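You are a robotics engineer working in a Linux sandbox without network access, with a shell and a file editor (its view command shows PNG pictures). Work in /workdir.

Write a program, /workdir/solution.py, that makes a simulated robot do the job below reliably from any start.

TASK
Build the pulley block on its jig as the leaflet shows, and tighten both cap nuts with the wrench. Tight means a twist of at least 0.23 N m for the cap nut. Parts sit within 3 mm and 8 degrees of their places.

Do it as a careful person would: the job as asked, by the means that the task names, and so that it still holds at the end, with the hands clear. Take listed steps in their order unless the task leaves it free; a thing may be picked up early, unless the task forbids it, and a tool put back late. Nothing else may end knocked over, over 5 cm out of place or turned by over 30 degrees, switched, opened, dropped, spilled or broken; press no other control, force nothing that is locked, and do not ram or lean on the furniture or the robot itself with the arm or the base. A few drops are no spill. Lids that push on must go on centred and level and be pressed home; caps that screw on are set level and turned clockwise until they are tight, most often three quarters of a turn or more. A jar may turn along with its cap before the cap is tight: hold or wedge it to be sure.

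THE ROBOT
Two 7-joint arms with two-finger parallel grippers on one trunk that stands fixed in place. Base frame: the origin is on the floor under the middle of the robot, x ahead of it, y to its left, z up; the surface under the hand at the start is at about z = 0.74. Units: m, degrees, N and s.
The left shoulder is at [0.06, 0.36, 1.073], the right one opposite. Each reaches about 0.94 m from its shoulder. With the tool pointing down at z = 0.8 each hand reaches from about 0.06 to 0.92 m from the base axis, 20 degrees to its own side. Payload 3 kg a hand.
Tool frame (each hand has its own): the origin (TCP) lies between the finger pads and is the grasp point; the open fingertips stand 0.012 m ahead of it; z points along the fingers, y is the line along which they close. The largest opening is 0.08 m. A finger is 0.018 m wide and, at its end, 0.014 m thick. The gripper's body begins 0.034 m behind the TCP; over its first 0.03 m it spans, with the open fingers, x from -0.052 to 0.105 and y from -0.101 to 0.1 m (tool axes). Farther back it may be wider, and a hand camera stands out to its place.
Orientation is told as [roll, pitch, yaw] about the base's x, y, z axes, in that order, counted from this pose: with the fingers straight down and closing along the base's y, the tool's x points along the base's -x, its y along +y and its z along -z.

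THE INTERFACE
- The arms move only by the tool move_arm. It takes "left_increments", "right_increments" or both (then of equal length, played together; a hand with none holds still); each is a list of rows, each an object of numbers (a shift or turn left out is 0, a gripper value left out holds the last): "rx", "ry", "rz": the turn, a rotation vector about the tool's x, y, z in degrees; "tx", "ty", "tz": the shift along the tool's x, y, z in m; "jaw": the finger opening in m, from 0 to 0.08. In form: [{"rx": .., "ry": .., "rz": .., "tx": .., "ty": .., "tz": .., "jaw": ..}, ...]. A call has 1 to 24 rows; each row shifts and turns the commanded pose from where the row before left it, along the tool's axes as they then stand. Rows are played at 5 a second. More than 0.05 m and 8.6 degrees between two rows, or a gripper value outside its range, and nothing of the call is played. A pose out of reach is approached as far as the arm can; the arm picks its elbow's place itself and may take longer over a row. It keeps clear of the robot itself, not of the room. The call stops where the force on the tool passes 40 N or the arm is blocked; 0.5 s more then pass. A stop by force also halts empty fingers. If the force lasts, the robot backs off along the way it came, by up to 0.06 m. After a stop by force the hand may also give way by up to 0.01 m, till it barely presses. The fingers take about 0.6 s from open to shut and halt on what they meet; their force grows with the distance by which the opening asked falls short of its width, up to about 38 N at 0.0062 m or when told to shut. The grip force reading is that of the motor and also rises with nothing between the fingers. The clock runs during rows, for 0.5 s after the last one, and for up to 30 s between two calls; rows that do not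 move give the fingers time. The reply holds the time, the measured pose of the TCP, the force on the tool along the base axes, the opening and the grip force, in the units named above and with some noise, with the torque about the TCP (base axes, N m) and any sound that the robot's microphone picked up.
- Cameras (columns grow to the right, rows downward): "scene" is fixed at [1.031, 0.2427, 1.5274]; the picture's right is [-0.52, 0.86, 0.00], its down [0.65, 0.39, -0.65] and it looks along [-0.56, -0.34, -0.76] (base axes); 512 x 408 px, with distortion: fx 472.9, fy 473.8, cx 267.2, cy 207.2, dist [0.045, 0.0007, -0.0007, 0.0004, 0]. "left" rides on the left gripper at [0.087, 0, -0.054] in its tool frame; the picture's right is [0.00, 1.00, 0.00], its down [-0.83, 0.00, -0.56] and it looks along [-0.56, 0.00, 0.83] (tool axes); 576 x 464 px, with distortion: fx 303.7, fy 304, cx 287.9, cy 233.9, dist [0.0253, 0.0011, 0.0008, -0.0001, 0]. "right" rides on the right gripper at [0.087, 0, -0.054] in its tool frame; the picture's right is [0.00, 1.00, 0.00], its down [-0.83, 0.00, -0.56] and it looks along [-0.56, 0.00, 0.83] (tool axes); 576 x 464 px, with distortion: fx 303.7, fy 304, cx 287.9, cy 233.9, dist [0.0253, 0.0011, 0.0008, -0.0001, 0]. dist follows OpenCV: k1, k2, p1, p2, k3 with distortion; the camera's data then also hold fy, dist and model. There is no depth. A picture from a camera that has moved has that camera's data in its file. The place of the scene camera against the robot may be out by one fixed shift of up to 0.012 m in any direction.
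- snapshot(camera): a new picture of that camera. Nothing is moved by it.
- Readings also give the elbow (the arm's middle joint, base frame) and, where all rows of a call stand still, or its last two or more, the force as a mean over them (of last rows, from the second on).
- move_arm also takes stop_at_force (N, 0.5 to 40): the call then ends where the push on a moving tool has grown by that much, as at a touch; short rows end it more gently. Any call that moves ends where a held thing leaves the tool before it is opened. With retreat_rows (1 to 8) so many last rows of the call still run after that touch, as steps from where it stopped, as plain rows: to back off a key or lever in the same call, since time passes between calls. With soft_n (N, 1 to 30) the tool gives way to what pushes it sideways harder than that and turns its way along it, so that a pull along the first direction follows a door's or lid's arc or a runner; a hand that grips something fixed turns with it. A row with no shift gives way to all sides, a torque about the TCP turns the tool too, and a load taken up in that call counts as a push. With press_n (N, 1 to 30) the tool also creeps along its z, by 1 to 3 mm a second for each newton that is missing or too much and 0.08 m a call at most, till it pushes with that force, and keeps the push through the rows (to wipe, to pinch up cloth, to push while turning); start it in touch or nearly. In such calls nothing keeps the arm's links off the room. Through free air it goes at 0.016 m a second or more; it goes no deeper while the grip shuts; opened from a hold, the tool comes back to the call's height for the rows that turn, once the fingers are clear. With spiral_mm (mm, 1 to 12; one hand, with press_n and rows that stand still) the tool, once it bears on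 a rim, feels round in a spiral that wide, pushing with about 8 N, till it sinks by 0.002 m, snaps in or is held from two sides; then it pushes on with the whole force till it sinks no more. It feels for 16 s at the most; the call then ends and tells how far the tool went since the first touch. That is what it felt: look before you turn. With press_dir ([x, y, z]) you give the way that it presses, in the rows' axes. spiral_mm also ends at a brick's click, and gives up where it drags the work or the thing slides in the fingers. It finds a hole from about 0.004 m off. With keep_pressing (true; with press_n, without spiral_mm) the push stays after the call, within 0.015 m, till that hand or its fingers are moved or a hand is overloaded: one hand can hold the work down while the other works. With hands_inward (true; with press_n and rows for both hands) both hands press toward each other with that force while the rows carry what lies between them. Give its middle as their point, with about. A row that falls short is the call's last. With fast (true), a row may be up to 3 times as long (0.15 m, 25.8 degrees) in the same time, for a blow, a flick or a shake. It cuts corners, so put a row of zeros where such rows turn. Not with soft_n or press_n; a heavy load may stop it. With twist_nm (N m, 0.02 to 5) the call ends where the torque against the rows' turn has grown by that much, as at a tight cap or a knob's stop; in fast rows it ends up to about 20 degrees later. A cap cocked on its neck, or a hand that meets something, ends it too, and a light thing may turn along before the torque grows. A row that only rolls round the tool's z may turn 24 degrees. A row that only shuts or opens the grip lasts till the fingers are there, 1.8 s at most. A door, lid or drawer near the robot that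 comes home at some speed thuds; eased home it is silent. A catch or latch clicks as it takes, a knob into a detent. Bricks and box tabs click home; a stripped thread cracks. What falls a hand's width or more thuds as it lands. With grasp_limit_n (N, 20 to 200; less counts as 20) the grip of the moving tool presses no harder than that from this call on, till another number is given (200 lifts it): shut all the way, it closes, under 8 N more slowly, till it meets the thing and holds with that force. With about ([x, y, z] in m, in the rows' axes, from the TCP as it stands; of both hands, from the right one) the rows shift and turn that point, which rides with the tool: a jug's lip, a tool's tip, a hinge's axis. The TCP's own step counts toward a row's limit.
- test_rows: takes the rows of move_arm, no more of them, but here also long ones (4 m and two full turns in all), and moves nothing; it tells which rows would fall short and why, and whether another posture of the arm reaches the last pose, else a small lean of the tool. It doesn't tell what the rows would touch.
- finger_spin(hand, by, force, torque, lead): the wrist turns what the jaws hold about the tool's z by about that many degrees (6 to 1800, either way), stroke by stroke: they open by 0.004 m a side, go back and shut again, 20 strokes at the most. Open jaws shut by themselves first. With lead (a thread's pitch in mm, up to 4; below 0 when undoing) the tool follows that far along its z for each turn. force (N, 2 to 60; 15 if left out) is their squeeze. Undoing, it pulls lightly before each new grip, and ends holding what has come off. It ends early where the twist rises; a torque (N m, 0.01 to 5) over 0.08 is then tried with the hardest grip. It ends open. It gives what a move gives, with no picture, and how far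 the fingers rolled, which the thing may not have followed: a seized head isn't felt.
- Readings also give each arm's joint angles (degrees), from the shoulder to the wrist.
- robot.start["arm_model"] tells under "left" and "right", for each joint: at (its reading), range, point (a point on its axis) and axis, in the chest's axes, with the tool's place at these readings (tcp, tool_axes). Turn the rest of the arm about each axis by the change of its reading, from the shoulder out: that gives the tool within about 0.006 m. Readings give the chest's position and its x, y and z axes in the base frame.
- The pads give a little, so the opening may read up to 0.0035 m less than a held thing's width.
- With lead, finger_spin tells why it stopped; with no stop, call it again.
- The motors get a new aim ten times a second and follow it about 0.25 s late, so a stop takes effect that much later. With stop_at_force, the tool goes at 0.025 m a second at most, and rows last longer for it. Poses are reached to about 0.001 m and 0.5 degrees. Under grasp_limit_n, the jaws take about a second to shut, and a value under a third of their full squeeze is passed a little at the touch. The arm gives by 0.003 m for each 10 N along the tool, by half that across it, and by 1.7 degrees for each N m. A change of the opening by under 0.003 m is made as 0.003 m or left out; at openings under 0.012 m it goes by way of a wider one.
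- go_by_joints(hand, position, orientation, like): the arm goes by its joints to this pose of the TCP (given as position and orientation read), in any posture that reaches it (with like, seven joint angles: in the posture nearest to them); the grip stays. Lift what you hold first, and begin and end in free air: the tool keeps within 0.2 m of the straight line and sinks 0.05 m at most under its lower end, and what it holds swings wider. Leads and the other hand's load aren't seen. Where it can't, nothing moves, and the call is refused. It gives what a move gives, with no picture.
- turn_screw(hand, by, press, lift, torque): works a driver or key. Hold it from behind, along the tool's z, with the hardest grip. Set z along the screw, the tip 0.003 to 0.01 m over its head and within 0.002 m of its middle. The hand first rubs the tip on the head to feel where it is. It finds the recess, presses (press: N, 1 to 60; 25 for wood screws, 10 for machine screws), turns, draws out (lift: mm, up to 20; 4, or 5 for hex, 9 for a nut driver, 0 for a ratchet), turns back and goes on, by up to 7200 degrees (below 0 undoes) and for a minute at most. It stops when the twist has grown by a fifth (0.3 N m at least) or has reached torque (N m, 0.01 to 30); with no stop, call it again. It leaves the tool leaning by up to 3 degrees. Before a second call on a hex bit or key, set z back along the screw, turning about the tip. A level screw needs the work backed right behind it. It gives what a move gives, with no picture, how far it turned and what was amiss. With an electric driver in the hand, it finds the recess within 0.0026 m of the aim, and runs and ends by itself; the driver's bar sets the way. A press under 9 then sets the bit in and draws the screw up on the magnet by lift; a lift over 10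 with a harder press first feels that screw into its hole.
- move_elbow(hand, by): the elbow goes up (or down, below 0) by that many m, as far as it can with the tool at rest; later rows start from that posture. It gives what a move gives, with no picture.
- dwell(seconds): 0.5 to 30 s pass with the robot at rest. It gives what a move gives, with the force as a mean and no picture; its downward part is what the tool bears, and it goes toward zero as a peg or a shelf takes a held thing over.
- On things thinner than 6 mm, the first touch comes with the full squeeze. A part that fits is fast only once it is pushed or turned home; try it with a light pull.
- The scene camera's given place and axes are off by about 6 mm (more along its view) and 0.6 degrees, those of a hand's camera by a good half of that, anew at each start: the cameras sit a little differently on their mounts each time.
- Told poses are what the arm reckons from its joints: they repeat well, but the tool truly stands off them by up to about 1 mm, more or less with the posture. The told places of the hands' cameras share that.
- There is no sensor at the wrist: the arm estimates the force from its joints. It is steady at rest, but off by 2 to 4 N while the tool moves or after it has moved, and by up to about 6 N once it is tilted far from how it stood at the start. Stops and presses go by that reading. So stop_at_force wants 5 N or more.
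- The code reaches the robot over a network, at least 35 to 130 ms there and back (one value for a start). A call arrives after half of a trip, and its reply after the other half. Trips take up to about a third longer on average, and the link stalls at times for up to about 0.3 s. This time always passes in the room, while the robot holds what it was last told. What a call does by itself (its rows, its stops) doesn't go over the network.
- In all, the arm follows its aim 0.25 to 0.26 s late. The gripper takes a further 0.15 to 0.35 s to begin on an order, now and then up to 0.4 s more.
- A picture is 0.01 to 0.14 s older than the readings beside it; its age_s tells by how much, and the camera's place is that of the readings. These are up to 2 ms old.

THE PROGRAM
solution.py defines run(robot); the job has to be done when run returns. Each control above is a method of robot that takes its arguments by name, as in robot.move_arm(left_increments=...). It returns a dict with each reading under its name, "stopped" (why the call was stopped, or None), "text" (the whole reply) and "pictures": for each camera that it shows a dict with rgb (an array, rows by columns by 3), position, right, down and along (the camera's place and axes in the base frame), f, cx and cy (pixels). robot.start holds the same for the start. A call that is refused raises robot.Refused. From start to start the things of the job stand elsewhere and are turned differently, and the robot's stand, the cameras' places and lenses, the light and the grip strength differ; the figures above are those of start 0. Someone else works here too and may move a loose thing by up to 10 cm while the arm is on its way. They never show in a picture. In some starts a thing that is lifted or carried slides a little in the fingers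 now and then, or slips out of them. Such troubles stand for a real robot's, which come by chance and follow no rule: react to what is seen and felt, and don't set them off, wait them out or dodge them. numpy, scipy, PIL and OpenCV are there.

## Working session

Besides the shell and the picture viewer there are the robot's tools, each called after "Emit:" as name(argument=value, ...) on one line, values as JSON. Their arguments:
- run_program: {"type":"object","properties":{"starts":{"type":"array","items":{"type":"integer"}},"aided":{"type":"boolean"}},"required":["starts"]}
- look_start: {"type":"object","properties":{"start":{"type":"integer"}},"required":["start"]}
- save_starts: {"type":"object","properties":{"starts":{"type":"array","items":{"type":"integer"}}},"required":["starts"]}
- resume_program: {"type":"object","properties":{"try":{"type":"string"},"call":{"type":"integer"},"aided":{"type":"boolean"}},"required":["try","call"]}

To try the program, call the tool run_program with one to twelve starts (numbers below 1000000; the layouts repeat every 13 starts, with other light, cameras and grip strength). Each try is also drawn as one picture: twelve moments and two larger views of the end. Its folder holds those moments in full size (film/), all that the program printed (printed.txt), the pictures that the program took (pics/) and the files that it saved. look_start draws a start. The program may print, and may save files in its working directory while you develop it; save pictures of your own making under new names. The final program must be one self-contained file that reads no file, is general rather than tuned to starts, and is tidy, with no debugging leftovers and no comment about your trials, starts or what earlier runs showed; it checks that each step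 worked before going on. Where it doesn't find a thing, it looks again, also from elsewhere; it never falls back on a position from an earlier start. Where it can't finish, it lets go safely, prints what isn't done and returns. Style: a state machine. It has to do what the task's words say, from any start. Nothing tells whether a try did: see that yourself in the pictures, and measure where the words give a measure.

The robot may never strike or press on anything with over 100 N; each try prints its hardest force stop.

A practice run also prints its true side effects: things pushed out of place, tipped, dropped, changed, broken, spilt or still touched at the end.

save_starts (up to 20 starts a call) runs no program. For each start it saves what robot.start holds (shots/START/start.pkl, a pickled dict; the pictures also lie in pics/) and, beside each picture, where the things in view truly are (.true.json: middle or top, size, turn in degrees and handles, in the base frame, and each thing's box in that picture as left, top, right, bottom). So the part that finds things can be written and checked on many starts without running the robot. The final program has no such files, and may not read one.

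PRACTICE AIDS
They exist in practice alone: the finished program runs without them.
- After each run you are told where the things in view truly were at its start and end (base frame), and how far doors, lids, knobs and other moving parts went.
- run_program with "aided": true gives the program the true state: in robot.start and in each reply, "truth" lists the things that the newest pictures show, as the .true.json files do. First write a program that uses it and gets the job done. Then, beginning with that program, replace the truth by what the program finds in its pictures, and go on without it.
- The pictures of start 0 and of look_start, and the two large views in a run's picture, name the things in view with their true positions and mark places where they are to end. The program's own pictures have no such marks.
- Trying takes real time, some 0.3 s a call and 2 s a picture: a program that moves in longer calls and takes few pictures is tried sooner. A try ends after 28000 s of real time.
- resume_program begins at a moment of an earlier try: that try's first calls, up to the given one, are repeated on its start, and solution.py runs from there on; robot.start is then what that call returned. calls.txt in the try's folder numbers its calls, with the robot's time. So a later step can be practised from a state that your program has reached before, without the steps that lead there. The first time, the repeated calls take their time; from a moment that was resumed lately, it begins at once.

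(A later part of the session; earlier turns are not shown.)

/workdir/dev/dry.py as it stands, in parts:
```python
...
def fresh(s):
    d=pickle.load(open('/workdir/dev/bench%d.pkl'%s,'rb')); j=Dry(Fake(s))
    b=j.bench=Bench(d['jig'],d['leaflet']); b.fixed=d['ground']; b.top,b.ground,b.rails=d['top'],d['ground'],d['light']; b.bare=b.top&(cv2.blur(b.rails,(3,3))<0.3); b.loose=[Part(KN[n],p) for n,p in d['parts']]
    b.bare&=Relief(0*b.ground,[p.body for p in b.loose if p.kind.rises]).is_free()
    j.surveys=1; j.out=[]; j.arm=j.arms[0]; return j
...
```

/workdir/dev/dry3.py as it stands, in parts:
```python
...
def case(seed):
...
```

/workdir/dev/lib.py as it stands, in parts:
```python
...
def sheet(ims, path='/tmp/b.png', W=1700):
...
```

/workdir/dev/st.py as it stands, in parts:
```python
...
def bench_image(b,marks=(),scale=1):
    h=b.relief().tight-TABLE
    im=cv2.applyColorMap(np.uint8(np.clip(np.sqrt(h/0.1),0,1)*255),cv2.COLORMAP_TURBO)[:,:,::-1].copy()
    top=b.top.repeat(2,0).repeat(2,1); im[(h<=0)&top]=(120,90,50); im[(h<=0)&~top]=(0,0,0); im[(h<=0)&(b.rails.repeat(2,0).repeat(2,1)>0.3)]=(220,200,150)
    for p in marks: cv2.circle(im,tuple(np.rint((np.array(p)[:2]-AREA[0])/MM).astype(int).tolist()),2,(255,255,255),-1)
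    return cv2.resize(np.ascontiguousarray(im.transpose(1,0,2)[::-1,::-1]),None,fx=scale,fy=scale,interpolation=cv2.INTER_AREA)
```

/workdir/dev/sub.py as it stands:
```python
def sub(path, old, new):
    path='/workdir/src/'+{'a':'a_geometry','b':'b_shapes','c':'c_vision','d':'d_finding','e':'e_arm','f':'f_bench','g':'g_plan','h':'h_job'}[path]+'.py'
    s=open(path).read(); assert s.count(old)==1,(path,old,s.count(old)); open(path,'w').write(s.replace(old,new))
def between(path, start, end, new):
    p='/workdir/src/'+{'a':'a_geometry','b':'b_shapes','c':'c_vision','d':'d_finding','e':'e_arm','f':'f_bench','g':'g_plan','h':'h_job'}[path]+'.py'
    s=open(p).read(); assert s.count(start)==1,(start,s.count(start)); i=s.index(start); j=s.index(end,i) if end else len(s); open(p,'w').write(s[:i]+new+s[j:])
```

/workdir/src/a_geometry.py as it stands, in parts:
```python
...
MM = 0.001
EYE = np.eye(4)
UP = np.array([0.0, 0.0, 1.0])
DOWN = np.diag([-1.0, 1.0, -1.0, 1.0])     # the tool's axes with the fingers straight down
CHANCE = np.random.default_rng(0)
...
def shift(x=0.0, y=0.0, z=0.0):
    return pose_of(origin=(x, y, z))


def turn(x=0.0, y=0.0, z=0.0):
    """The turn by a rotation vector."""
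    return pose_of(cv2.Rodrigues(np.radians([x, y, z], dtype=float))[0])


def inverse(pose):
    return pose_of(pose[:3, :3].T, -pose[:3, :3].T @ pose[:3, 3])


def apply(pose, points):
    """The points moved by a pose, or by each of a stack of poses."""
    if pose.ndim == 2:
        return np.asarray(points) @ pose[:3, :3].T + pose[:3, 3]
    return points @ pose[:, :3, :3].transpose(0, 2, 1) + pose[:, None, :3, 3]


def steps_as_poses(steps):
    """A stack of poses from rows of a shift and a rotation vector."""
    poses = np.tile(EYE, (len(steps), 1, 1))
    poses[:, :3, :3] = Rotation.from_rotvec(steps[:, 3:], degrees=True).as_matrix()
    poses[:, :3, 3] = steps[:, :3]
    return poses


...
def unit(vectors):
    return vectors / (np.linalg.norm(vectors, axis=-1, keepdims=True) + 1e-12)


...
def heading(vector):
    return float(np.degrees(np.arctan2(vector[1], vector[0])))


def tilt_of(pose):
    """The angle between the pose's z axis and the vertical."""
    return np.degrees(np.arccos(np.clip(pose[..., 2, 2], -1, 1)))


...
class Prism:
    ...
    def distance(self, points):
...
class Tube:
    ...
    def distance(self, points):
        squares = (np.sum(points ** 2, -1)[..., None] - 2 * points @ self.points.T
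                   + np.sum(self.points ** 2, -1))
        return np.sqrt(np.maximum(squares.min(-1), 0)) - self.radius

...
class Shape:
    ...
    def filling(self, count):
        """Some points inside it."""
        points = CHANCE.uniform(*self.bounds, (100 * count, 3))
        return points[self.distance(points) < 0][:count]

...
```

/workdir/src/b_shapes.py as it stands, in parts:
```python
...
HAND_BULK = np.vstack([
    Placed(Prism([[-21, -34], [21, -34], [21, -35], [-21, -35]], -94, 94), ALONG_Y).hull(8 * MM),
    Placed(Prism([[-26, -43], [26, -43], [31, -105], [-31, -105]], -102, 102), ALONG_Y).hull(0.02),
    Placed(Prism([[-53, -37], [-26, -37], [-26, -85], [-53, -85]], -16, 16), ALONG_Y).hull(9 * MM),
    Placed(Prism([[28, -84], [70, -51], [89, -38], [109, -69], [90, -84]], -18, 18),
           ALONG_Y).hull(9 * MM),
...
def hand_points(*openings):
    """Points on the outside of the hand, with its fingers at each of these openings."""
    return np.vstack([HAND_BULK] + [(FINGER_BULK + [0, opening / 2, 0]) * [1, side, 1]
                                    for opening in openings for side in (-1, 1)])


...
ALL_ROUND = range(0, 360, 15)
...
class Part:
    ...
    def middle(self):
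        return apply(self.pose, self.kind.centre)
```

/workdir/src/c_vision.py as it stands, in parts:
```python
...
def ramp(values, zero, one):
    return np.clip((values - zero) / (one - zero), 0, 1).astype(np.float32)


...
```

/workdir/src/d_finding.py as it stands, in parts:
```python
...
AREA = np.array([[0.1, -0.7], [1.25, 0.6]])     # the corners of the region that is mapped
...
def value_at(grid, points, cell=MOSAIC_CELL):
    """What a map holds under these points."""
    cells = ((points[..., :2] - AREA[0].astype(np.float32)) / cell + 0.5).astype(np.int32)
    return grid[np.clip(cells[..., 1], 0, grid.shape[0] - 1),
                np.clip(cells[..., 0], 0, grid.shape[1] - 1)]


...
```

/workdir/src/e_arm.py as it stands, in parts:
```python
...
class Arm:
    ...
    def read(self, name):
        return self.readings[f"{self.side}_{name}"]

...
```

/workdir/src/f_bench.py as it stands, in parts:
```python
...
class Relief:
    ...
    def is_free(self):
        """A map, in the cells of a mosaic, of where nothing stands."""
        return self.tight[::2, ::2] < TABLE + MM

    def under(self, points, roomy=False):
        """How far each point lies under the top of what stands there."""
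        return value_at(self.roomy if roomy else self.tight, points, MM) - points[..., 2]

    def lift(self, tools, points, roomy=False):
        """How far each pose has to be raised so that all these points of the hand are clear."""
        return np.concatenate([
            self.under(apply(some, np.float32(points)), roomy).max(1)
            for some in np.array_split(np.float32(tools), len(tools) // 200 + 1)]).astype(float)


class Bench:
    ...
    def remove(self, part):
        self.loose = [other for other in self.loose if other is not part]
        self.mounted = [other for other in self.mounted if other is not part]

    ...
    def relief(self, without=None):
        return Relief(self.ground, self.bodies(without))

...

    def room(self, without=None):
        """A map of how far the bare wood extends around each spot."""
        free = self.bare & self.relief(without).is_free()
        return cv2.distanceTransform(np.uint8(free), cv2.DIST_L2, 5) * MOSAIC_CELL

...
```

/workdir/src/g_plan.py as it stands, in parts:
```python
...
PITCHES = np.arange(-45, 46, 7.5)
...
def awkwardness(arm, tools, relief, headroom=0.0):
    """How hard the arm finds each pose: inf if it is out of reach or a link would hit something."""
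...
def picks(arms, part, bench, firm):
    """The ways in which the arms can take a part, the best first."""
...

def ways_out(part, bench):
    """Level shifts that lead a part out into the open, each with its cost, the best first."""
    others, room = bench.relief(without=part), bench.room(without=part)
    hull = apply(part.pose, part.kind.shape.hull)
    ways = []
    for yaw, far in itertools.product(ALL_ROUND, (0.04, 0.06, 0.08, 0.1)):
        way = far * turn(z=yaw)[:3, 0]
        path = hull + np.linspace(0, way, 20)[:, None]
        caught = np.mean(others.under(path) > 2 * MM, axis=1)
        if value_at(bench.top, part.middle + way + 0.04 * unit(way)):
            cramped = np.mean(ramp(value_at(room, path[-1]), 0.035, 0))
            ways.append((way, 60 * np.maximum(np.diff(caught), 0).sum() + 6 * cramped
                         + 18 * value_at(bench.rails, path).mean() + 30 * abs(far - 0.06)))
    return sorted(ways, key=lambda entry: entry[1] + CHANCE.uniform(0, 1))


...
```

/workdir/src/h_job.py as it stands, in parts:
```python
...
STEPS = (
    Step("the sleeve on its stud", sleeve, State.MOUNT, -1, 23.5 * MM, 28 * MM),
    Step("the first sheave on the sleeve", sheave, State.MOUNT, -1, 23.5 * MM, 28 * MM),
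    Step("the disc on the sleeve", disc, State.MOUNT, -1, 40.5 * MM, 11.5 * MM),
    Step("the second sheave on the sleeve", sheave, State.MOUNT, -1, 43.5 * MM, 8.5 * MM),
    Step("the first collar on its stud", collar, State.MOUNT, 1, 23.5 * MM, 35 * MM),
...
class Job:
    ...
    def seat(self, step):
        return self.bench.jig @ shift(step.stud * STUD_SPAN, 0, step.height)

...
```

```bash
cd /workdir && cat > /tmp/t1.py <<'EOF'
exec(open('/workdir/dev/dry3.py').read())
ims=[]
for seed in (3,20,22,24,25,32,36,50,54,59,61,64,71,73,75,80,89,90,94,96):
    j,n,k,kind,pose=case(seed); b=j.bench; part=b.loose[-1]
    others, points = b.relief(without=part), hand_points(0.0)
    spots = apply(part.pose, part.kind.shape.filling(16))
    out=[]
    for rolls in ([0],[0,-15,15]):
        stances = np.array([turn(z=yaw) @ DOWN @turn(x=r)@ turn(y=pitch) @ shift(9 * MM * np.sign(pitch), 0, -12 * MM) for yaw in ALL_ROUND for pitch in PITCHES[::2] for r in rolls])
        tools = np.concatenate([shift(*spot) @ stances for spot in spots[::3]])
        l1=others.lift(tools,HAND_BULK,roomy=True); l2=others.lift(tools,points)
        ok=(l1<4*MM)&(l2<4*MM); ok2=(l2<1*MM)
        aw=np.min([awkwardness(a,tools,others,0.05) for a in j.arms],0)
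        out.append((ok.sum(),(ok&np.isfinite(aw)).sum(),ok2.sum(),(ok2&np.isfinite(aw)).sum(),np.isfinite(aw).sum()))
    print(seed,n,kind.name,np.array(out).tolist(),[np.round(w@b.jig[:3,:2]*1e3).astype(int).tolist() for w,c in ways_out(part,b)[:6]])
    im=bench_image(b,[part.middle]); c=np.rint((part.middle[:2]-AREA[0])/MM).astype(int); H,W=im.shape[:2]; r,cc=H-1-c[0],W-1-c[1]
    im=np.pad(im,((200,200),(200,200),(0,0)))[r+20:r+380,cc+20:cc+380].copy(); cv2.putText(im,'%d L%d'%(seed,n),(5,20),0,.7,(255,255,255),2); ims.append(im)
sheet(ims,W=360*5)
EOF
python /tmp/t1.py
```

```text
3 10 collar [[405, 0, 536, 0, 0], [1104, 0, 1473, 0, 0]] [[-16, -58], [16, 58], [30, -52], [15, -58], [0, 60], [-30, -52]]
20 11 cap nut [[0, 0, 13, 11, 195], [3, 1, 49, 32, 695]] [[-52, -30], [-58, -15], [-77, -21], [0, -40], [-28, -28], [-35, -20]]
22 10 cap nut [[2, 0, 3, 0, 35], [8, 0, 8, 0, 100]] [[-58, 16], [-52, 30], [-21, -77], [-40, -69], [-58, -15], [-57, -56]]
24 4 cap nut [[2, 0, 10, 0, 6], [17, 0, 23, 0, 24]] [[-69, -40], [-40, -69], [-50, -87], [-57, -57], [-71, -71], [-26, -97]]
25 6 collar [[0, 0, 0, 0, 772], [0, 0, 3, 3, 2193]] [[-87, -50], [-97, -26], [-77, -21], [-58, -16], [-69, -40], [80, 0]]
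32 11 collar [[9, 0, 22, 5, 167], [15, 0, 53, 9, 631]] [[60, 0], [80, 0], [100, 0], [40, 0], [58, -16], [39, -10]]
36 4 collar [[1, 0, 7, 0, 124], [4, 1, 27, 1, 481]] [[58, -16], [60, 0], [39, -10], [80, 0], [77, -21], [40, 0]]
50 10 cheek plate [[169, 0, 292, 0, 0], [691, 0, 717, 0, 0]] [[42, -43], [30, -52], [58, 15], [52, -30], [40, 0], [39, -10]]
54 4 collar [[26, 0, 43, 4, 230], [58, 0, 109, 7, 811]] [[-100, 0], [77, 21], [97, 26], [58, 15], [52, 30], [-80, 0]]
59 10 disc [[210, 0, 311, 0, 7], [645, 0, 311, 0, 23]] [[-43, -42], [-52, -30], [-42, 43], [-58, 16], [-35, -20], [-58, -15]]
61 5 cap nut [[0, 0, 0, 0, 327], [4, 4, 2, 2, 910]] [[-30, -52], [-42, -42], [-39, -10], [-52, -30], [-69, -40], [-58, -15]]
64 6 wrench [[0, 0, 0, 0, 772], [0, 0, 0, 0, 2219]] [[-58, -16], [-77, -21], [-39, -10], [-35, -20], [-97, -26], [39, -10]]
71 12 cap nut [[0, 0, 1, 1, 778], [0, 0, 3, 3, 2224]] [[-52, -30], [52, -30], [20, -35], [28, -28], [-28, -28], [-10, -39]]
73 10 sheave [[17, 0, 40, 0, 0], [54, 0, 98, 0, 0]] [[-16, -58], [0, -60], [-30, 52], [-21, -77], [-30, -52], [0, -40]]
75 8 collar [[0, 0, 7, 7, 847], [0, 0, 25, 25, 2341]] [[-58, -16], [-77, -21], [30, -52], [10, -39], [20, -35], [-35, -20]]
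80 11 cheek plate [[26, 11, 59, 25, 77], [78, 30, 105, 35, 215]] [[0, -60], [0, -80], [15, -58], [0, -100], [10, -39], [0, -40]]
89 11 disc [[0, 0, 7, 3, 149], [1, 1, 7, 3, 522]] [[60, 0], [80, 0], [40, 0], [100, 0], [39, 10], [-40, 0]]
90 8 cap nut [[0, 0, 0, 0, 764], [0, 0, 0, 0, 2200]] [[58, -15], [-39, -10], [35, -20], [-58, -16], [-97, -26], [-35, -20]]
94 0 cap nut [[0, 0, 8, 8, 696], [0, 0, 10, 10, 2073]] [[-52, -30], [-58, -16], [-77, -21], [-28, -28], [28, -28], [20, -35]]
96 10 cheek plate [[29, 0, 90, 0, 0], [104, 0, 194, 0, 0]] [[0, -60], [-16, -58], [0, -100], [0, -80], [-20, 77], [-40, -69]]
```

View /tmp/b.png

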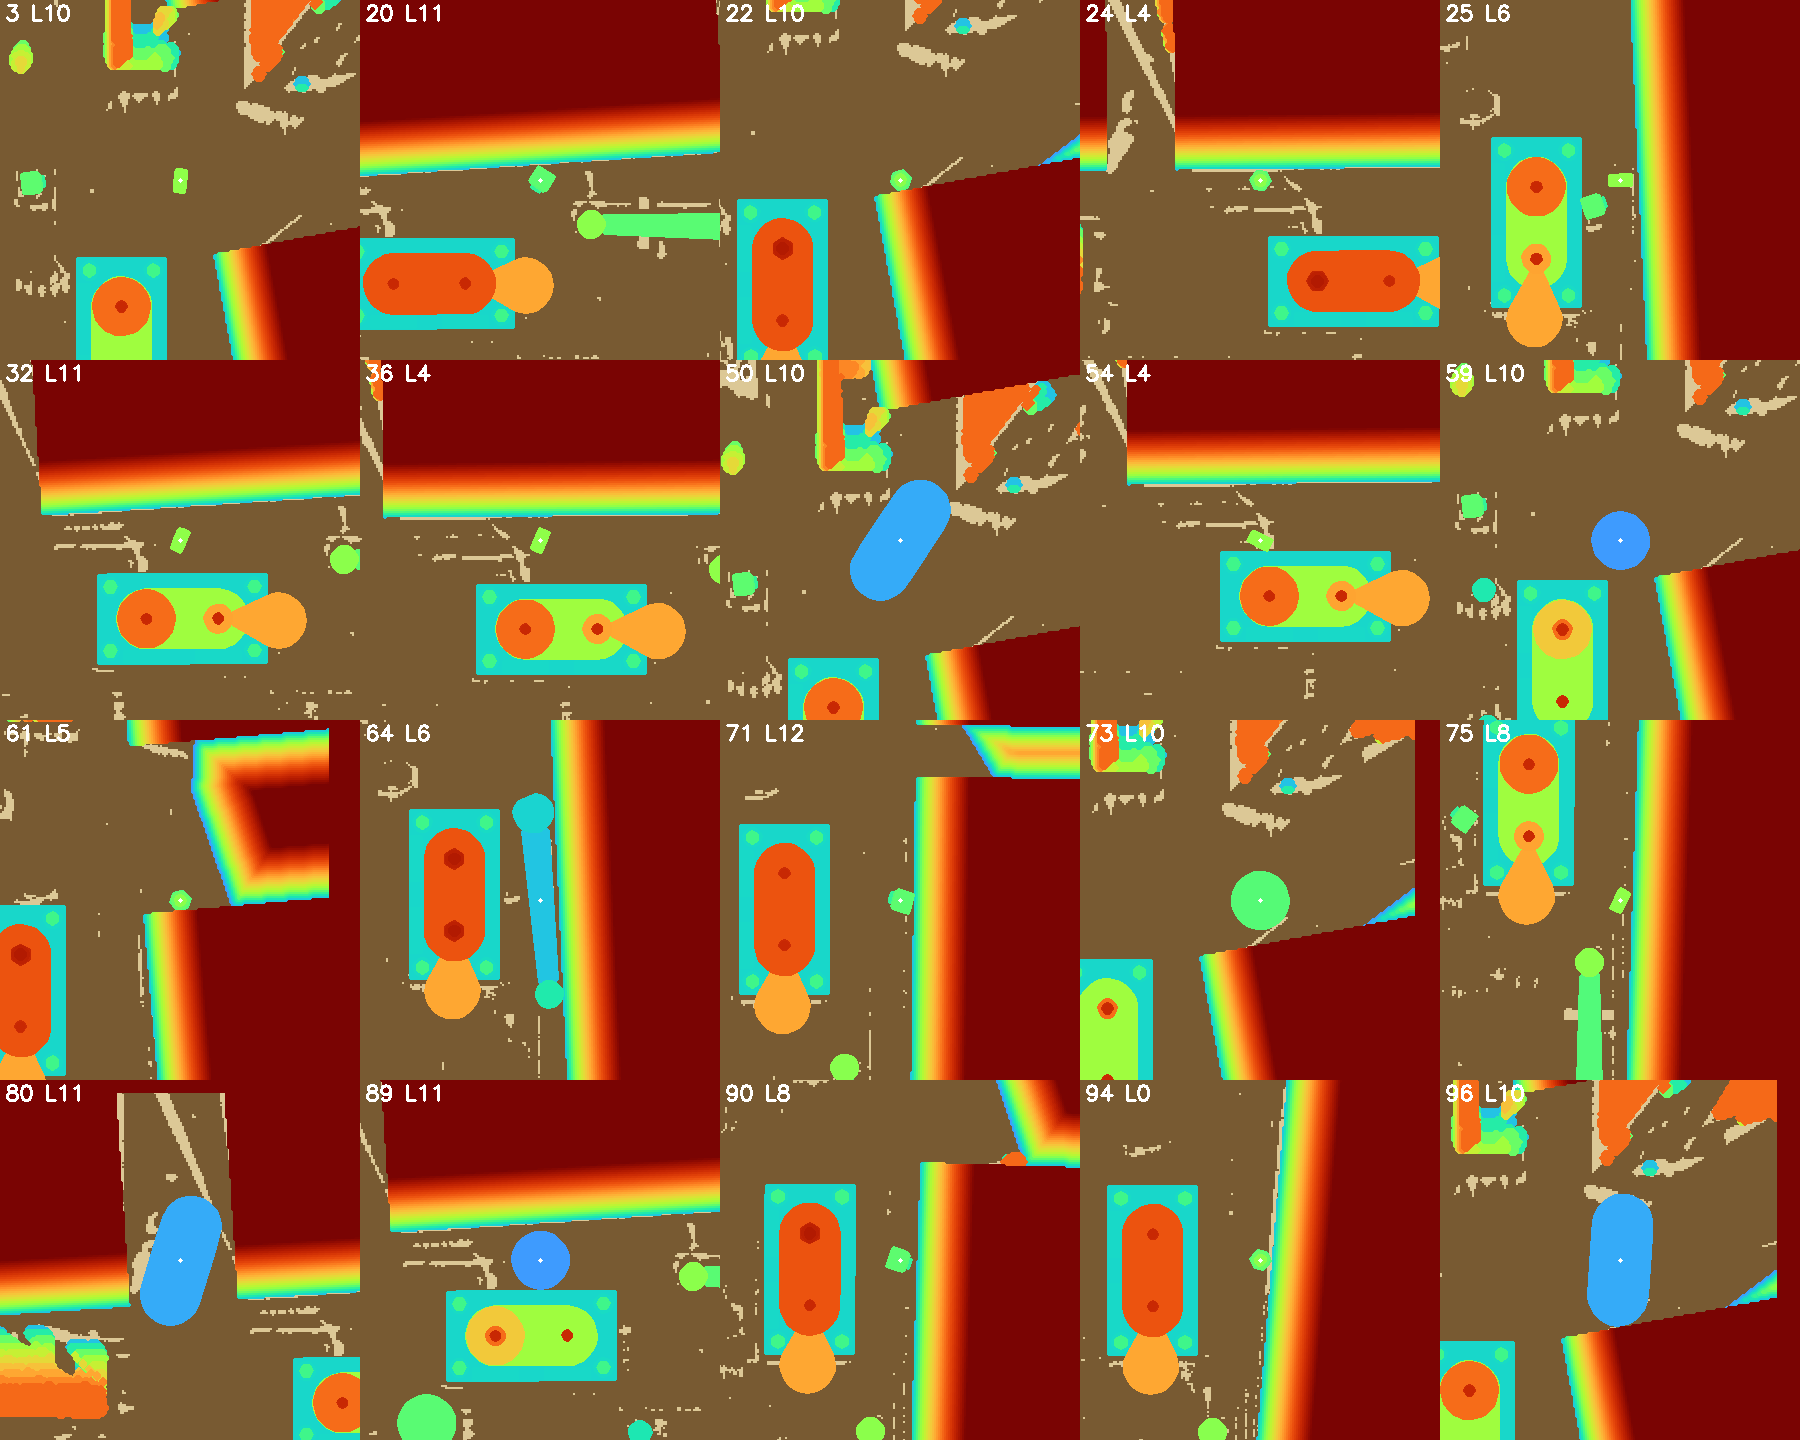

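```bash
cd /workdir; cp -r src /tmp/src_044 2>/dev/null; cp -r src dev/src_044; sed -n 1,110p src/a_geometry.py; grep -n "def filling" -A14 src/a_geometry.py; cat dev/sub.py; grep -n "on_level" -r src dev/*.py | head
```

```text
"""Builds the pulley block on its jig and tightens both cap nuts with the wrench.

The hand cameras are calibrated against the jig, and the table is surveyed with them. Each part is
found by fitting its shape to the edges in the pictures, measured again in the fingers, lowered
onto its stud and seen to sit there before the next one is taken. The state machine that does
this is the class Job, at the end of the file.
"""

import copy
import itertools
from collections import Counter
from dataclasses import dataclass, replace
from enum import Enum, auto
from functools import cached_property

import cv2
import numpy as np
from scipy import ndimage
from scipy.spatial.transform import Rotation

MM = 0.001
EYE = np.eye(4)
UP = np.array([0.0, 0.0, 1.0])
DOWN = np.diag([-1.0, 1.0, -1.0, 1.0])     # the tool's axes with the fingers straight down
CHANCE = np.random.default_rng(0)


# ---------------------------------------------------------------------------
# Poses (4 x 4 matrices; metres and degrees)
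# ---------------------------------------------------------------------------

def pose_of(axes=np.eye(3), origin=(0, 0, 0)):
    pose = np.eye(4)
    pose[:3, :3], pose[:3, 3] = axes, origin
    return pose


def shift(x=0.0, y=0.0, z=0.0):
    return pose_of(origin=(x, y, z))


def turn(x=0.0, y=0.0, z=0.0):
    """The turn by a rotation vector."""
    return pose_of(cv2.Rodrigues(np.radians([x, y, z], dtype=float))[0])


def inverse(pose):
    return pose_of(pose[:3, :3].T, -pose[:3, :3].T @ pose[:3, 3])


def apply(pose, points):
    """The points moved by a pose, or by each of a stack of poses."""
    if pose.ndim == 2:
        return np.asarray(points) @ pose[:3, :3].T + pose[:3, 3]
    return points @ pose[:, :3, :3].transpose(0, 2, 1) + pose[:, None, :3, 3]


def steps_as_poses(steps):
    """A stack of poses from rows of a shift and a rotation vector."""
    poses = np.tile(EYE, (len(steps), 1, 1))
    poses[:, :3, :3] = Rotation.from_rotvec(steps[:, 3:], degrees=True).as_matrix()
    poses[:, :3, 3] = steps[:, :3]
    return poses


def grid_of(reach, spacing):
    """All steps on a grid that reaches so far to both sides, in each of six ways."""
    axes = [np.arange(-np.ceil(far / gap), np.ceil(far / gap) + 1) * gap
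            for far, gap in zip(reach, spacing)]
    return np.stack(np.meshgrid(*axes, indexing="ij"), -1).reshape(-1, len(axes))


def nudged(pose, step):
    """The pose shifted by step[:3] and turned by step[3:], in its own axes."""
    return pose @ shift(*step[:3]) @ turn(*step[3:6])


def step_between(first, second):
    """The step with which nudged() leads from the first pose to the second."""
    change = inverse(first) @ second
    return np.r_[change[:3, 3], Rotation.from_matrix(change[:3, :3]).as_rotvec(degrees=True)]


def is_near(first, second, within, angle):
    miss = step_between(first, second)
    return np.linalg.norm(miss[:3]) < within and np.linalg.norm(miss[3:]) < angle


def unit(vectors):
    return vectors / (np.linalg.norm(vectors, axis=-1, keepdims=True) + 1e-12)


def wrap(angle, period=360.0):
    return (angle + period / 2) % period - period / 2


def heading(vector):
    return float(np.degrees(np.arctan2(vector[1], vector[0])))


def tilt_of(pose):
    """The angle between the pose's z axis and the vertical."""
    return np.degrees(np.arccos(np.clip(pose[..., 2, 2], -1, 1)))


def apart(first, second):
    """The level distance between two poses."""
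    return float(np.linalg.norm(first[:2, 3] - second[:2, 3]))


286:    def filling(self, count):
287-        """Some points inside it."""
288-        points = CHANCE.uniform(*self.bounds, (100 * count, 3))
289-        return points[self.distance(points) < 0][:count]
290-
291-    def distance(self, points, within=0.05):
292-        """Signed distances; those beyond `within` are only lower bounds."""
293-        low, high = self.bounds
294-        gaps = np.max(np.maximum(low - points, points - high), axis=-1)
295-        near = gaps < within
296-        if near.any():
297-            gaps[near] = np.min([solid.distance(points[near]) for solid in self.solids], axis=0)
298-        return gaps
def sub(path, old, new):
    path='/workdir/src/'+{'a':'a_geometry','b':'b_shapes','c':'c_vision','d':'d_finding','e':'e_arm','f':'f_bench','g':'g_plan','h':'h_job'}[path]+'.py'
    s=open(path).read(); assert s.count(old)==1,(path,old,s.count(old)); open(path,'w').write(s.replace(old,new))
def between(path, start, end, new):
    p='/workdir/src/'+{'a':'a_geometry','b':'b_shapes','c':'c_vision','d':'d_finding','e':'e_arm','f':'f_bench','g':'g_plan','h':'h_job'}[path]+'.py'
    s=open(p).read(); assert s.count(start)==1,(start,s.count(start)); i=s.index(start); j=s.index(end,i) if end else len(s); open(p,'w').write(s[:i]+new+s[j:])
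src/c_vision.py:37:    def on_level(self, pixels, height):
```

```bash
cd /workdir && sed -n 30,48p src/c_vision.py && cat > /tmp/e.py <<'EOF'
exec(open('/workdir/dev/sub.py').read())
between('g','def ways_out(',None,'''def ways_out(arms, part, bench):
    """Level shifts that lead a part to where it can be gripped, each with its cost, the best first."""
    bench = copy.copy(bench)
    bench.remove(part)
    relief, room = bench.relief(), bench.room()
    hull = apply(part.pose, part.kind.shape.hull)
    ways = []
    for yaw, far in itertools.product(range(0, 360, 10), (0.04, 0.07, 0.11, 0.16, 0.22, 0.28)):
        way = far * turn(z=heading(bench.jig[:, 0]) + yaw)[:3, 0]
        path = hull + np.linspace(0, way, 20)[:, None]
        caught = np.mean(relief.under(path) > 2 * MM, axis=1)
        if value_at(bench.top, part.middle + way + 0.04 * unit(way)):
            cramped = np.mean(ramp(value_at(room, path[-1]), 0.035, 0))
            ways.append((way, 60 * np.maximum(np.diff(caught), 0).sum() + 6 * cramped + 10 * far
                         + 18 * value_at(bench.rails, path).mean() + CHANCE.uniform(0, 1)))

    def gripping(way):
        later = picks(arms, Part(part.kind, shift(*way) @ part.pose), bench, False)
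        return min(later[0].cost / 2, 6) if later else 8

    likely = sorted(ways, key=lambda entry: entry[1])[:16]
    return sorted(((way, cost + gripping(way)) for way, cost in likely), key=lambda entry: entry[1])


def stances_on(part, count=12000):
    """Poses of the tool, drawn by chance, in which the shut fingers rest on a part; and where they do."""
    shape = part.kind.shape
    columns = apply(part.pose, shape.filling(40))[:, None] + np.linspace(0.04 * UP, 0, 41)
    inside = shape.distance(apply(inverse(part.pose), columns)) < 0
    spots = CHANCE.choice(columns[range(len(columns)), inside.argmax(1)], count)
    places, leans, tips = np.zeros((3, count, 6))
    places[:, :3], places[:, 5] = spots, CHANCE.uniform(0, 360, count)
    leans[:, 3], leans[:, 4] = CHANCE.choice([0, 0, -15, 15], count), CHANCE.choice(PITCHES, count)
    tips[:, :3] = np.c_[np.sign(leans[:, [4, 3]]), np.ones(count)] * [9, -14, -12] * MM
    return steps_as_poses(places) @ DOWN @ steps_as_poses(leans) @ steps_as_poses(tips), spots


def best_drag(arms, part, bench):
    """How to draw a part along under the shut fingers: the arm, its tool's pose and the shift. Or None.

    Where the hand has no room for the whole way out, it goes as far as it can.
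    """
    others, points = bench.relief(without=part), hand_points(0.0)
    tools, spots = stances_on(part)
    clear = np.flatnonzero(others.lift(tools, points) < 0)[:500]
    if not len(clear):
        return None
    tools, levers = tools[clear], spots[clear] - part.middle
    at_start = [awkwardness(arm, tools, others, 0.05) for arm in arms]
    best, least = None, np.inf
    for way, cost in ways_out(arms, part, bench)[:5]:
        if cost > least:
            break
        shares = np.cumprod([others.lift(shift(*by) @ tools, points) < 0
                             for by in np.linspace(way / 14, way, 14)], axis=0).mean(0)
        ends = tools + np.multiply.outer(shares, shift(*way) - EYE)
        pinch = np.max([others.lift(poses, HAND_BULK, roomy=True)
                        for poses in np.linspace(tools, ends, 4)], axis=0)
        costs = (cost + 8 * (1 - shares) + (180 - tilt_of(tools)) / 20 + np.maximum(pinch / MM + 8, 0) / 5
                 + (np.linalg.norm(levers, axis=1) - levers @ unit(way) / 2) / 0.015)
        costs[shares * np.linalg.norm(way) < 15 * MM] = np.inf
        for arm, start in zip(arms, at_start):
            total = costs + (start + awkwardness(arm, ends, others, 0.05)) / 2
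            if total.min() < least:
                best, least = (arm, tools[total.argmin()], way * shares[total.argmin()]), total.min()
    return best
''')
sub('f','''    def room(self, without=None):''','''    def room(self):''')
sub('f','self.bare & self.relief(without).is_free()','self.bare & self.relief().is_free()')
EOF
python /tmp/e.py; head -5 dev/lib.py; export OMP_NUM_THREADS=1; (timeout 570 python dev/dry3.py 4 13 14 16 17 18 20 21 22 23 24 25 32 33 36 37 40 46 47 50 54 55 > /tmp/d0.txt 2>&1 & timeout 570 python dev/dry3.py 56 59 61 62 64 66 67 71 75 76 78 79 80 82 84 89 90 93 94 95 98 > /tmp/d1.txt 2>&1; wait); cat /tmp/d0.txt /tmp/d1.txt | cut -c1-260
```

```text
        bent = np.stack([x * gain + 2 * p1 * x * y + p2 * (r2 + 2 * x * x),
                         y * gain + 2 * p2 * x * y + p1 * (r2 + 2 * y * y)], -1)
        return bent * self.focal + self.centre

    def project(self, points):
        return self.pixels(apply(inverse(self.camera), points))

    def on_level(self, pixels, height):
        """The points at this height that show at these pixels."""
        flat = (np.asarray(pixels, float) - self.centre) / self.focal
        rays = np.concatenate([flat, np.ones_like(flat[..., :1])], -1)
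        for _ in range(4):
            rays[..., :2] += flat - (self.pixels(rays) - self.centre) / self.focal
        rays = rays @ self.camera[:3, :3].T
        eye = self.camera[:3, 3]
        return eye + rays * ((height - eye[2]) / np.minimum(rays[..., 2:], -1e-3))

    def inside(self, pixels, border=3):
        return np.all((pixels > border) & (pixels < self.size - 1 - border), axis=-1)
"""Loads the source parts for offline work."""
import glob, pickle, json, sys, time
for _f in sorted(glob.glob('/workdir/src/[a-y]_*.py')):
    exec(compile(open(_f).read(), _f, 'exec'))
def read_tool(rd,h):
ok  4 L9 10 wrench at [-199.   91.] t0 DRAG(30,-25 6s) c9.6 DONE 7s
ok  13 L11 7 cheek plate at [-145.   70.] t0 DRAG(-23,-65 5s) c0.6 DONE 7s
ok  14 L1 7 cheek plate at [-33.  85.] t0 DRAG(-70,0 5s) c2.1 DONE 6s
ok  16 L7 2 disc at [-114.  123.] t0 DRAG(-23,-65 4s) c2.2 DONE 5s
ok  17 L9 7 cheek plate at [16. 89.] t0 DRAG(39,-6 5s) DRAG(37,13 5s) DRAG(-39,-6 4s) DRAG(39,6 5s) DRAG(-37,-13 5s) DRAG(-40,0 5s) DRAG(40,0 4s) DRAG(-39,6 5s) DRAG(39,-6 4s) DRAG(-40,0 5s) DRAG(70,0 5s) DRAG(65,-23 6s) c2.5 DONE 65s
ok  18 L11 5 hook at [-110.   10.] t0 DRAG(-37,-103 6s) c1.9 DONE 8s
ok  20 L11 8 cap nut at [118. 112.] t90 DRAG(75,-206 14s) c8.4 DONE 16s
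ok  21 L3 7 cheek plate at [-126.  142.] t0 DRAG(13,-37 6s) c0.3 DONE 7s
BAD 22 L10 9 cap nut at [-104.  118.] t0 NODRAG 17s
ok  23 L0 7 cheek plate at [-139.   57.] t0 DRAG(-37,-13 6s) c3.8 DONE 7s
ok  24 L4 9 cap nut at [-93. 101.] t0 DRAG(-40,-23 20s) c6.6 DONE 22s
ok  25 L6 6 collar at [-37.  84.] t90 DRAG(-138,-80 3s) c5.7 DONE 4s
ok  32 L11 6 collar at [-7. 81.] t90 DRAG(69,0 5s) c7.0 DONE 6s
ok  33 L11 5 hook at [-77.  72.] t180 DRAG(-53,-44 6s) c1.9 DONE 7s
ok  36 L4 6 collar at [-26.  91.] t90 DRAG(70,0 5s) c6.7 DONE 5s
ok  37 L2 7 cheek plate at [76. 94.] t0 DRAG(-37,-13 5s) DRAG(39,6 5s) DRAG(61,-22 5s) c2.1 DONE 17s
ok  40 L7 7 cheek plate at [-115.  102.] t0 DRAG(-20,-34 6s) c2.1 DONE 6s
ok  46 L6 7 cheek plate at [-157.   61.] t0 DRAG(0,-40 6s) c1.2 DONE 6s
ok  47 L1 7 cheek plate at [-172.  124.] t0 DRAG(35,-60 6s) c1.7 DONE 7s
BAD 50 L10 7 cheek plate at [-203.   67.] t0 NODRAG 6s
ok  54 L4 6 collar at [-48.  50.] t90 DRAG(160,0 5s) c2.4 DONE 6s
ok  55 L12 7 cheek plate at [91. 92.] t0 DRAG(-39,-6 5s) DRAG(36,6 5s) DRAG(-39,-6 6s) DRAG(-39,0 5s) DRAG(-109,0 5s) DRAG(-65,-23 5s) c6.3 DONE 33s
ok  56 L4 7 cheek plate at [-192.   64.] t0 DRAG(23,-65 6s) c1.3 DONE 7s
BAD 59 L10 2 disc at [-125.   58.] t0 NODRAG 5s
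ok  61 L5 9 cap nut at [-90. 160.] t0 DRAG(-12,-15 15s) c5.7 DONE 18s
ok  62 L5 2 disc at [-118.  134.] t0 DRAG(-6,-39 4s) c1.1 DONE 5s
BAD 64 L6 10 wrench at [99. 95.] t0 DRAG(-37,-13 4s) DRAG(-37,-13 4s) DRAG(-39,-6 6s) DRAG(-37,13 6s) DRAG(40,0 6s) DRAG(-37,-13 6s) DRAG(40,0 6s) DRAG(-40,0 6s) DRAG(39,6 6s) DRAG(-39,-6 6s) DRAG(31,0 7s) DRAG(-40,0 6s) DRAG(40,0 6s) DRAG(-39,6 6s) 88s
ok  66 L12 10 wrench at [144.  96.] t0 DRAG(-30,-25 5s) DRAG(-39,6 6s) DRAG(-39,0 6s) DRAG(-68,-12 6s) c9.8 DONE 25s
ok  67 L10 5 hook at [232. 109.] t180 c5.8 DONE 1s
ok  71 L12 8 cap nut at [ -6. 126.] t90 DRAG(25,-30 13s) c2.6 DONE 16s
ok  75 L8 6 collar at [103.  97.] t90 DRAG(13,-37 3s) c0.1 DONE 4s
ok  76 L7 7 cheek plate at [-127.   60.] t0 DRAG(-40,0 6s) c3.8 DONE 7s
ok  78 L9 5 hook at [-35.  77.] t180 DRAG(-70,0 4s) c5.2 DONE 5s
ok  79 L1 7 cheek plate at [ 62. 104.] t0 DRAG(39,-6 5s) DRAG(-220,0 4s) c2.6 DONE 11s
ok  80 L11 7 cheek plate at [-197.  143.] t0 DRAG(48,-275 4s) c0.7 DONE 5s
ok  82 L9 10 wrench at [175.  55.] t0 c20.5 DONE 0s
ok  84 L8 7 cheek plate at [-184.  119.] t0 DRAG(34,-60 6s) c3.8 DONE 7s
ok  89 L11 2 disc at [ 9. 76.] t0 DRAG(69,0 3s) DRAG(30,-25 4s) c1.1 DONE 8s
ok  90 L8 9 cap nut at [-12.  80.] t90 DRAG(32,-18 12s) c3.4 DONE 15s
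ok  93 L12 10 wrench at [175.  25.] t0 DRAG(65,-23 6s) c1.2 DONE 6s
ok  94 L0 8 cap nut at [-10. 108.] t0 DRAG(-25,-30 13s) c3.8 DONE 15s
ok  95 L5 2 disc at [  2. 100.] t0 DRAG(70,0 4s) c1.3 DONE 5s
ok  98 L4 10 wrench at [126. 100.] t0 DRAG(40,0 4s) DRAG(40,0 5s) DRAG(70,0 5s) DRAG(84,-70 7s) c2.5 DONE 25s
```

```bash
cd /workdir && cat > /tmp/t2.py <<'EOF'
exec(open('/workdir/dev/dry3.py').read())
ims=[]
def real():
    j=fresh(3); b=j.bench; k=7
    for st in STEPS[:k+1]: b.loose.remove(next(p for p in b.loose if p.kind is st.kind))
    b.mounted=[Part(st.kind,j.seat(st)) for st in STEPS[:k]]; j.steps=list(STEPS[k:]); pose=shift(.471,-.061,.74)
    b.loose.append(Part(plate,pose)); return j,3,7,plate,pose
for seed in (17,37,55,64,-1):
    j,n,k,kind,pose=case(seed) if seed>=0 else real(); b=j.bench; part=b.loose[-1]
    bench=copy.copy(b); bench.remove(part); relief, room = bench.relief(), bench.room(); hull = apply(part.pose, part.kind.shape.hull)
    print('--',seed,n)
    for far in (0.04, 0.07, 0.11, 0.16, 0.22, 0.28):
        L=[]
        for yaw in range(0,360,5):
            way = far * turn(z=heading(bench.jig[:, 0]) + yaw)[:3, 0]
            path = hull + np.linspace(0, way, 20)[:, None]
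            caught = np.mean(relief.under(path) > 2 * MM, axis=1)
            if value_at(bench.top, part.middle + way + 0.04 * unit(way)):
                c=[60 * np.maximum(np.diff(caught), 0).sum(), 6*np.mean(ramp(value_at(room, path[-1]), 0.035, 0)), 10*far, 18 * value_at(bench.rails, path).mean()]
                L.append((sum(c),yaw,c,way))
        for t,yaw,c,way in sorted(L,key=lambda e:e[0])[:2]:
            p=picks(j.arms,Part(kind,shift(*way)@pose),bench,False)
            print(far,yaw,'%.1f'%t,np.round(c,1),p and round(p[0].cost,1))
    im=bench_image(b,[part.middle]); c=np.rint((part.middle[:2]-AREA[0])/MM).astype(int); H,W=im.shape[:2]; r,cc=H-1-c[0],W-1-c[1]
    im=np.pad(im,((300,300),(300,300),(0,0)))[r:r+600,cc:cc+600].copy(); cv2.putText(im,'%d L%d'%(seed,n),(5,20),0,.7,(255,255,255),2); ims.append(im)
sheet(ims,W=1800)
EOF
python /tmp/t2.py
```

```text
-- 17 9
0.04 355 3.0 [0.  2.2 0.4 0.3] []
0.04 350 3.0 [0.  2.3 0.4 0.3] []
0.07 355 3.5 [0.  2.5 0.7 0.3] []
0.07 0 3.5 [0.  2.5 0.7 0.3] []
0.11 180 4.4 [0.  2.6 1.1 0.7] []
0.11 185 9.2 [5.2 2.4 1.1 0.4] []
0.16 180 5.6 [1.5 1.9 1.6 0.6] []
0.16 185 9.3 [5.9 1.4 1.6 0.4] []
0.22 180 8.4 [3.7 2.  2.2 0.5] []
0.22 185 9.7 [5.9 1.2 2.2 0.3] []
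0.28 180 16.3 [9.6 3.3 2.8 0.5] []
0.28 185 22.7 [17.   2.5  2.8  0.4] []
-- 37 2
0.04 200 3.6 [0.  2.9 0.4 0.3] []
0.04 185 3.7 [0.  2.8 0.4 0.4] []
0.07 190 4.3 [0.  3.2 0.7 0.4] []
0.07 185 4.4 [0.  3.2 0.7 0.5] []
0.11 185 7.9 [3.  3.4 1.1 0.4] []
0.11 340 12.3 [7.4 3.2 1.1 0.6] 0.5
0.16 185 7.2 [3.  2.3 1.6 0.3] []
0.16 180 16.2 [11.9  2.2  1.6  0.5] []
0.22 185 11.1 [7.4 1.3 2.2 0.2] 2.2
0.22 180 15.3 [11.9  0.8  2.2  0.5] 3.0
0.28 185 12.8 [7.4 2.3 2.8 0.3] []
0.28 190 21.5 [16.3  2.1  2.8  0.3] []
-- 55 12
0.04 195 3.4 [0.  2.7 0.4 0.3] []
0.04 190 3.5 [0.  2.8 0.4 0.3] []
0.07 185 3.8 [0.  2.8 0.7 0.3] []
0.07 180 3.9 [0.  2.8 0.7 0.3] []
0.11 185 4.2 [0.  2.8 1.1 0.3] []
0.11 180 4.3 [0.  2.8 1.1 0.4] []
0.16 185 4.0 [0.  2.2 1.6 0.2] []
0.16 180 4.5 [0.  2.4 1.6 0.5] []
0.22 185 4.1 [0.7 0.9 2.2 0.2] []
0.22 180 4.3 [0.  1.6 2.2 0.5] []
0.28 185 4.5 [0.  1.4 2.8 0.2] []
0.28 180 5.1 [0.  1.9 2.8 0.4] []
-- 64 6
0.04 210 2.9 [0.  2.1 0.4 0.4] []
0.04 205 2.9 [0.  2.1 0.4 0.3] []
0.07 200 2.8 [0.  1.8 0.7 0.3] []
0.07 195 2.9 [0.  1.9 0.7 0.3] []
0.11 195 3.1 [0.  1.7 1.1 0.3] []
0.11 190 3.2 [0.  1.8 1.1 0.3] []
0.16 190 4.1 [0.  2.2 1.6 0.3] []
0.16 185 4.6 [0.  2.7 1.6 0.3] []
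0.22 0 7.4 [0.  4.2 2.2 1. ] []
0.22 355 8.7 [0.3 5.3 2.2 0.9] []
0.28 0 8.7 [0.  4.8 2.8 1.1] []
0.28 355 9.5 [0.3 5.5 2.8 0.8] []
-- -1 3
0.04 185 5.6 [0.7 4.1 0.4 0.4] []
0.04 180 5.6 [0.7 4.1 0.4 0.4] []
0.07 340 6.6 [1.5 3.6 0.7 0.8] []
0.07 350 7.9 [3.  3.7 0.7 0.6] []
0.11 345 15.9 [9.6 4.4 1.1 0.8] 2.5
0.11 350 16.0 [9.6 4.6 1.1 0.6] []
0.16 310 17.7 [14.8  0.7  1.6  0.5] 0.6
0.16 355 18.7 [11.1  5.   1.6  1. ] []
0.22 180 17.5 [12.6  1.7  2.2  1. ] 0.1
0.22 325 18.1 [14.8  0.6  2.2  0.5] 0.9
0.28 180 16.5 [12.6  0.3  2.8  0.8] 1.4
0.28 325 21.4 [14.1  3.9  2.8  0.6] 0.3
```

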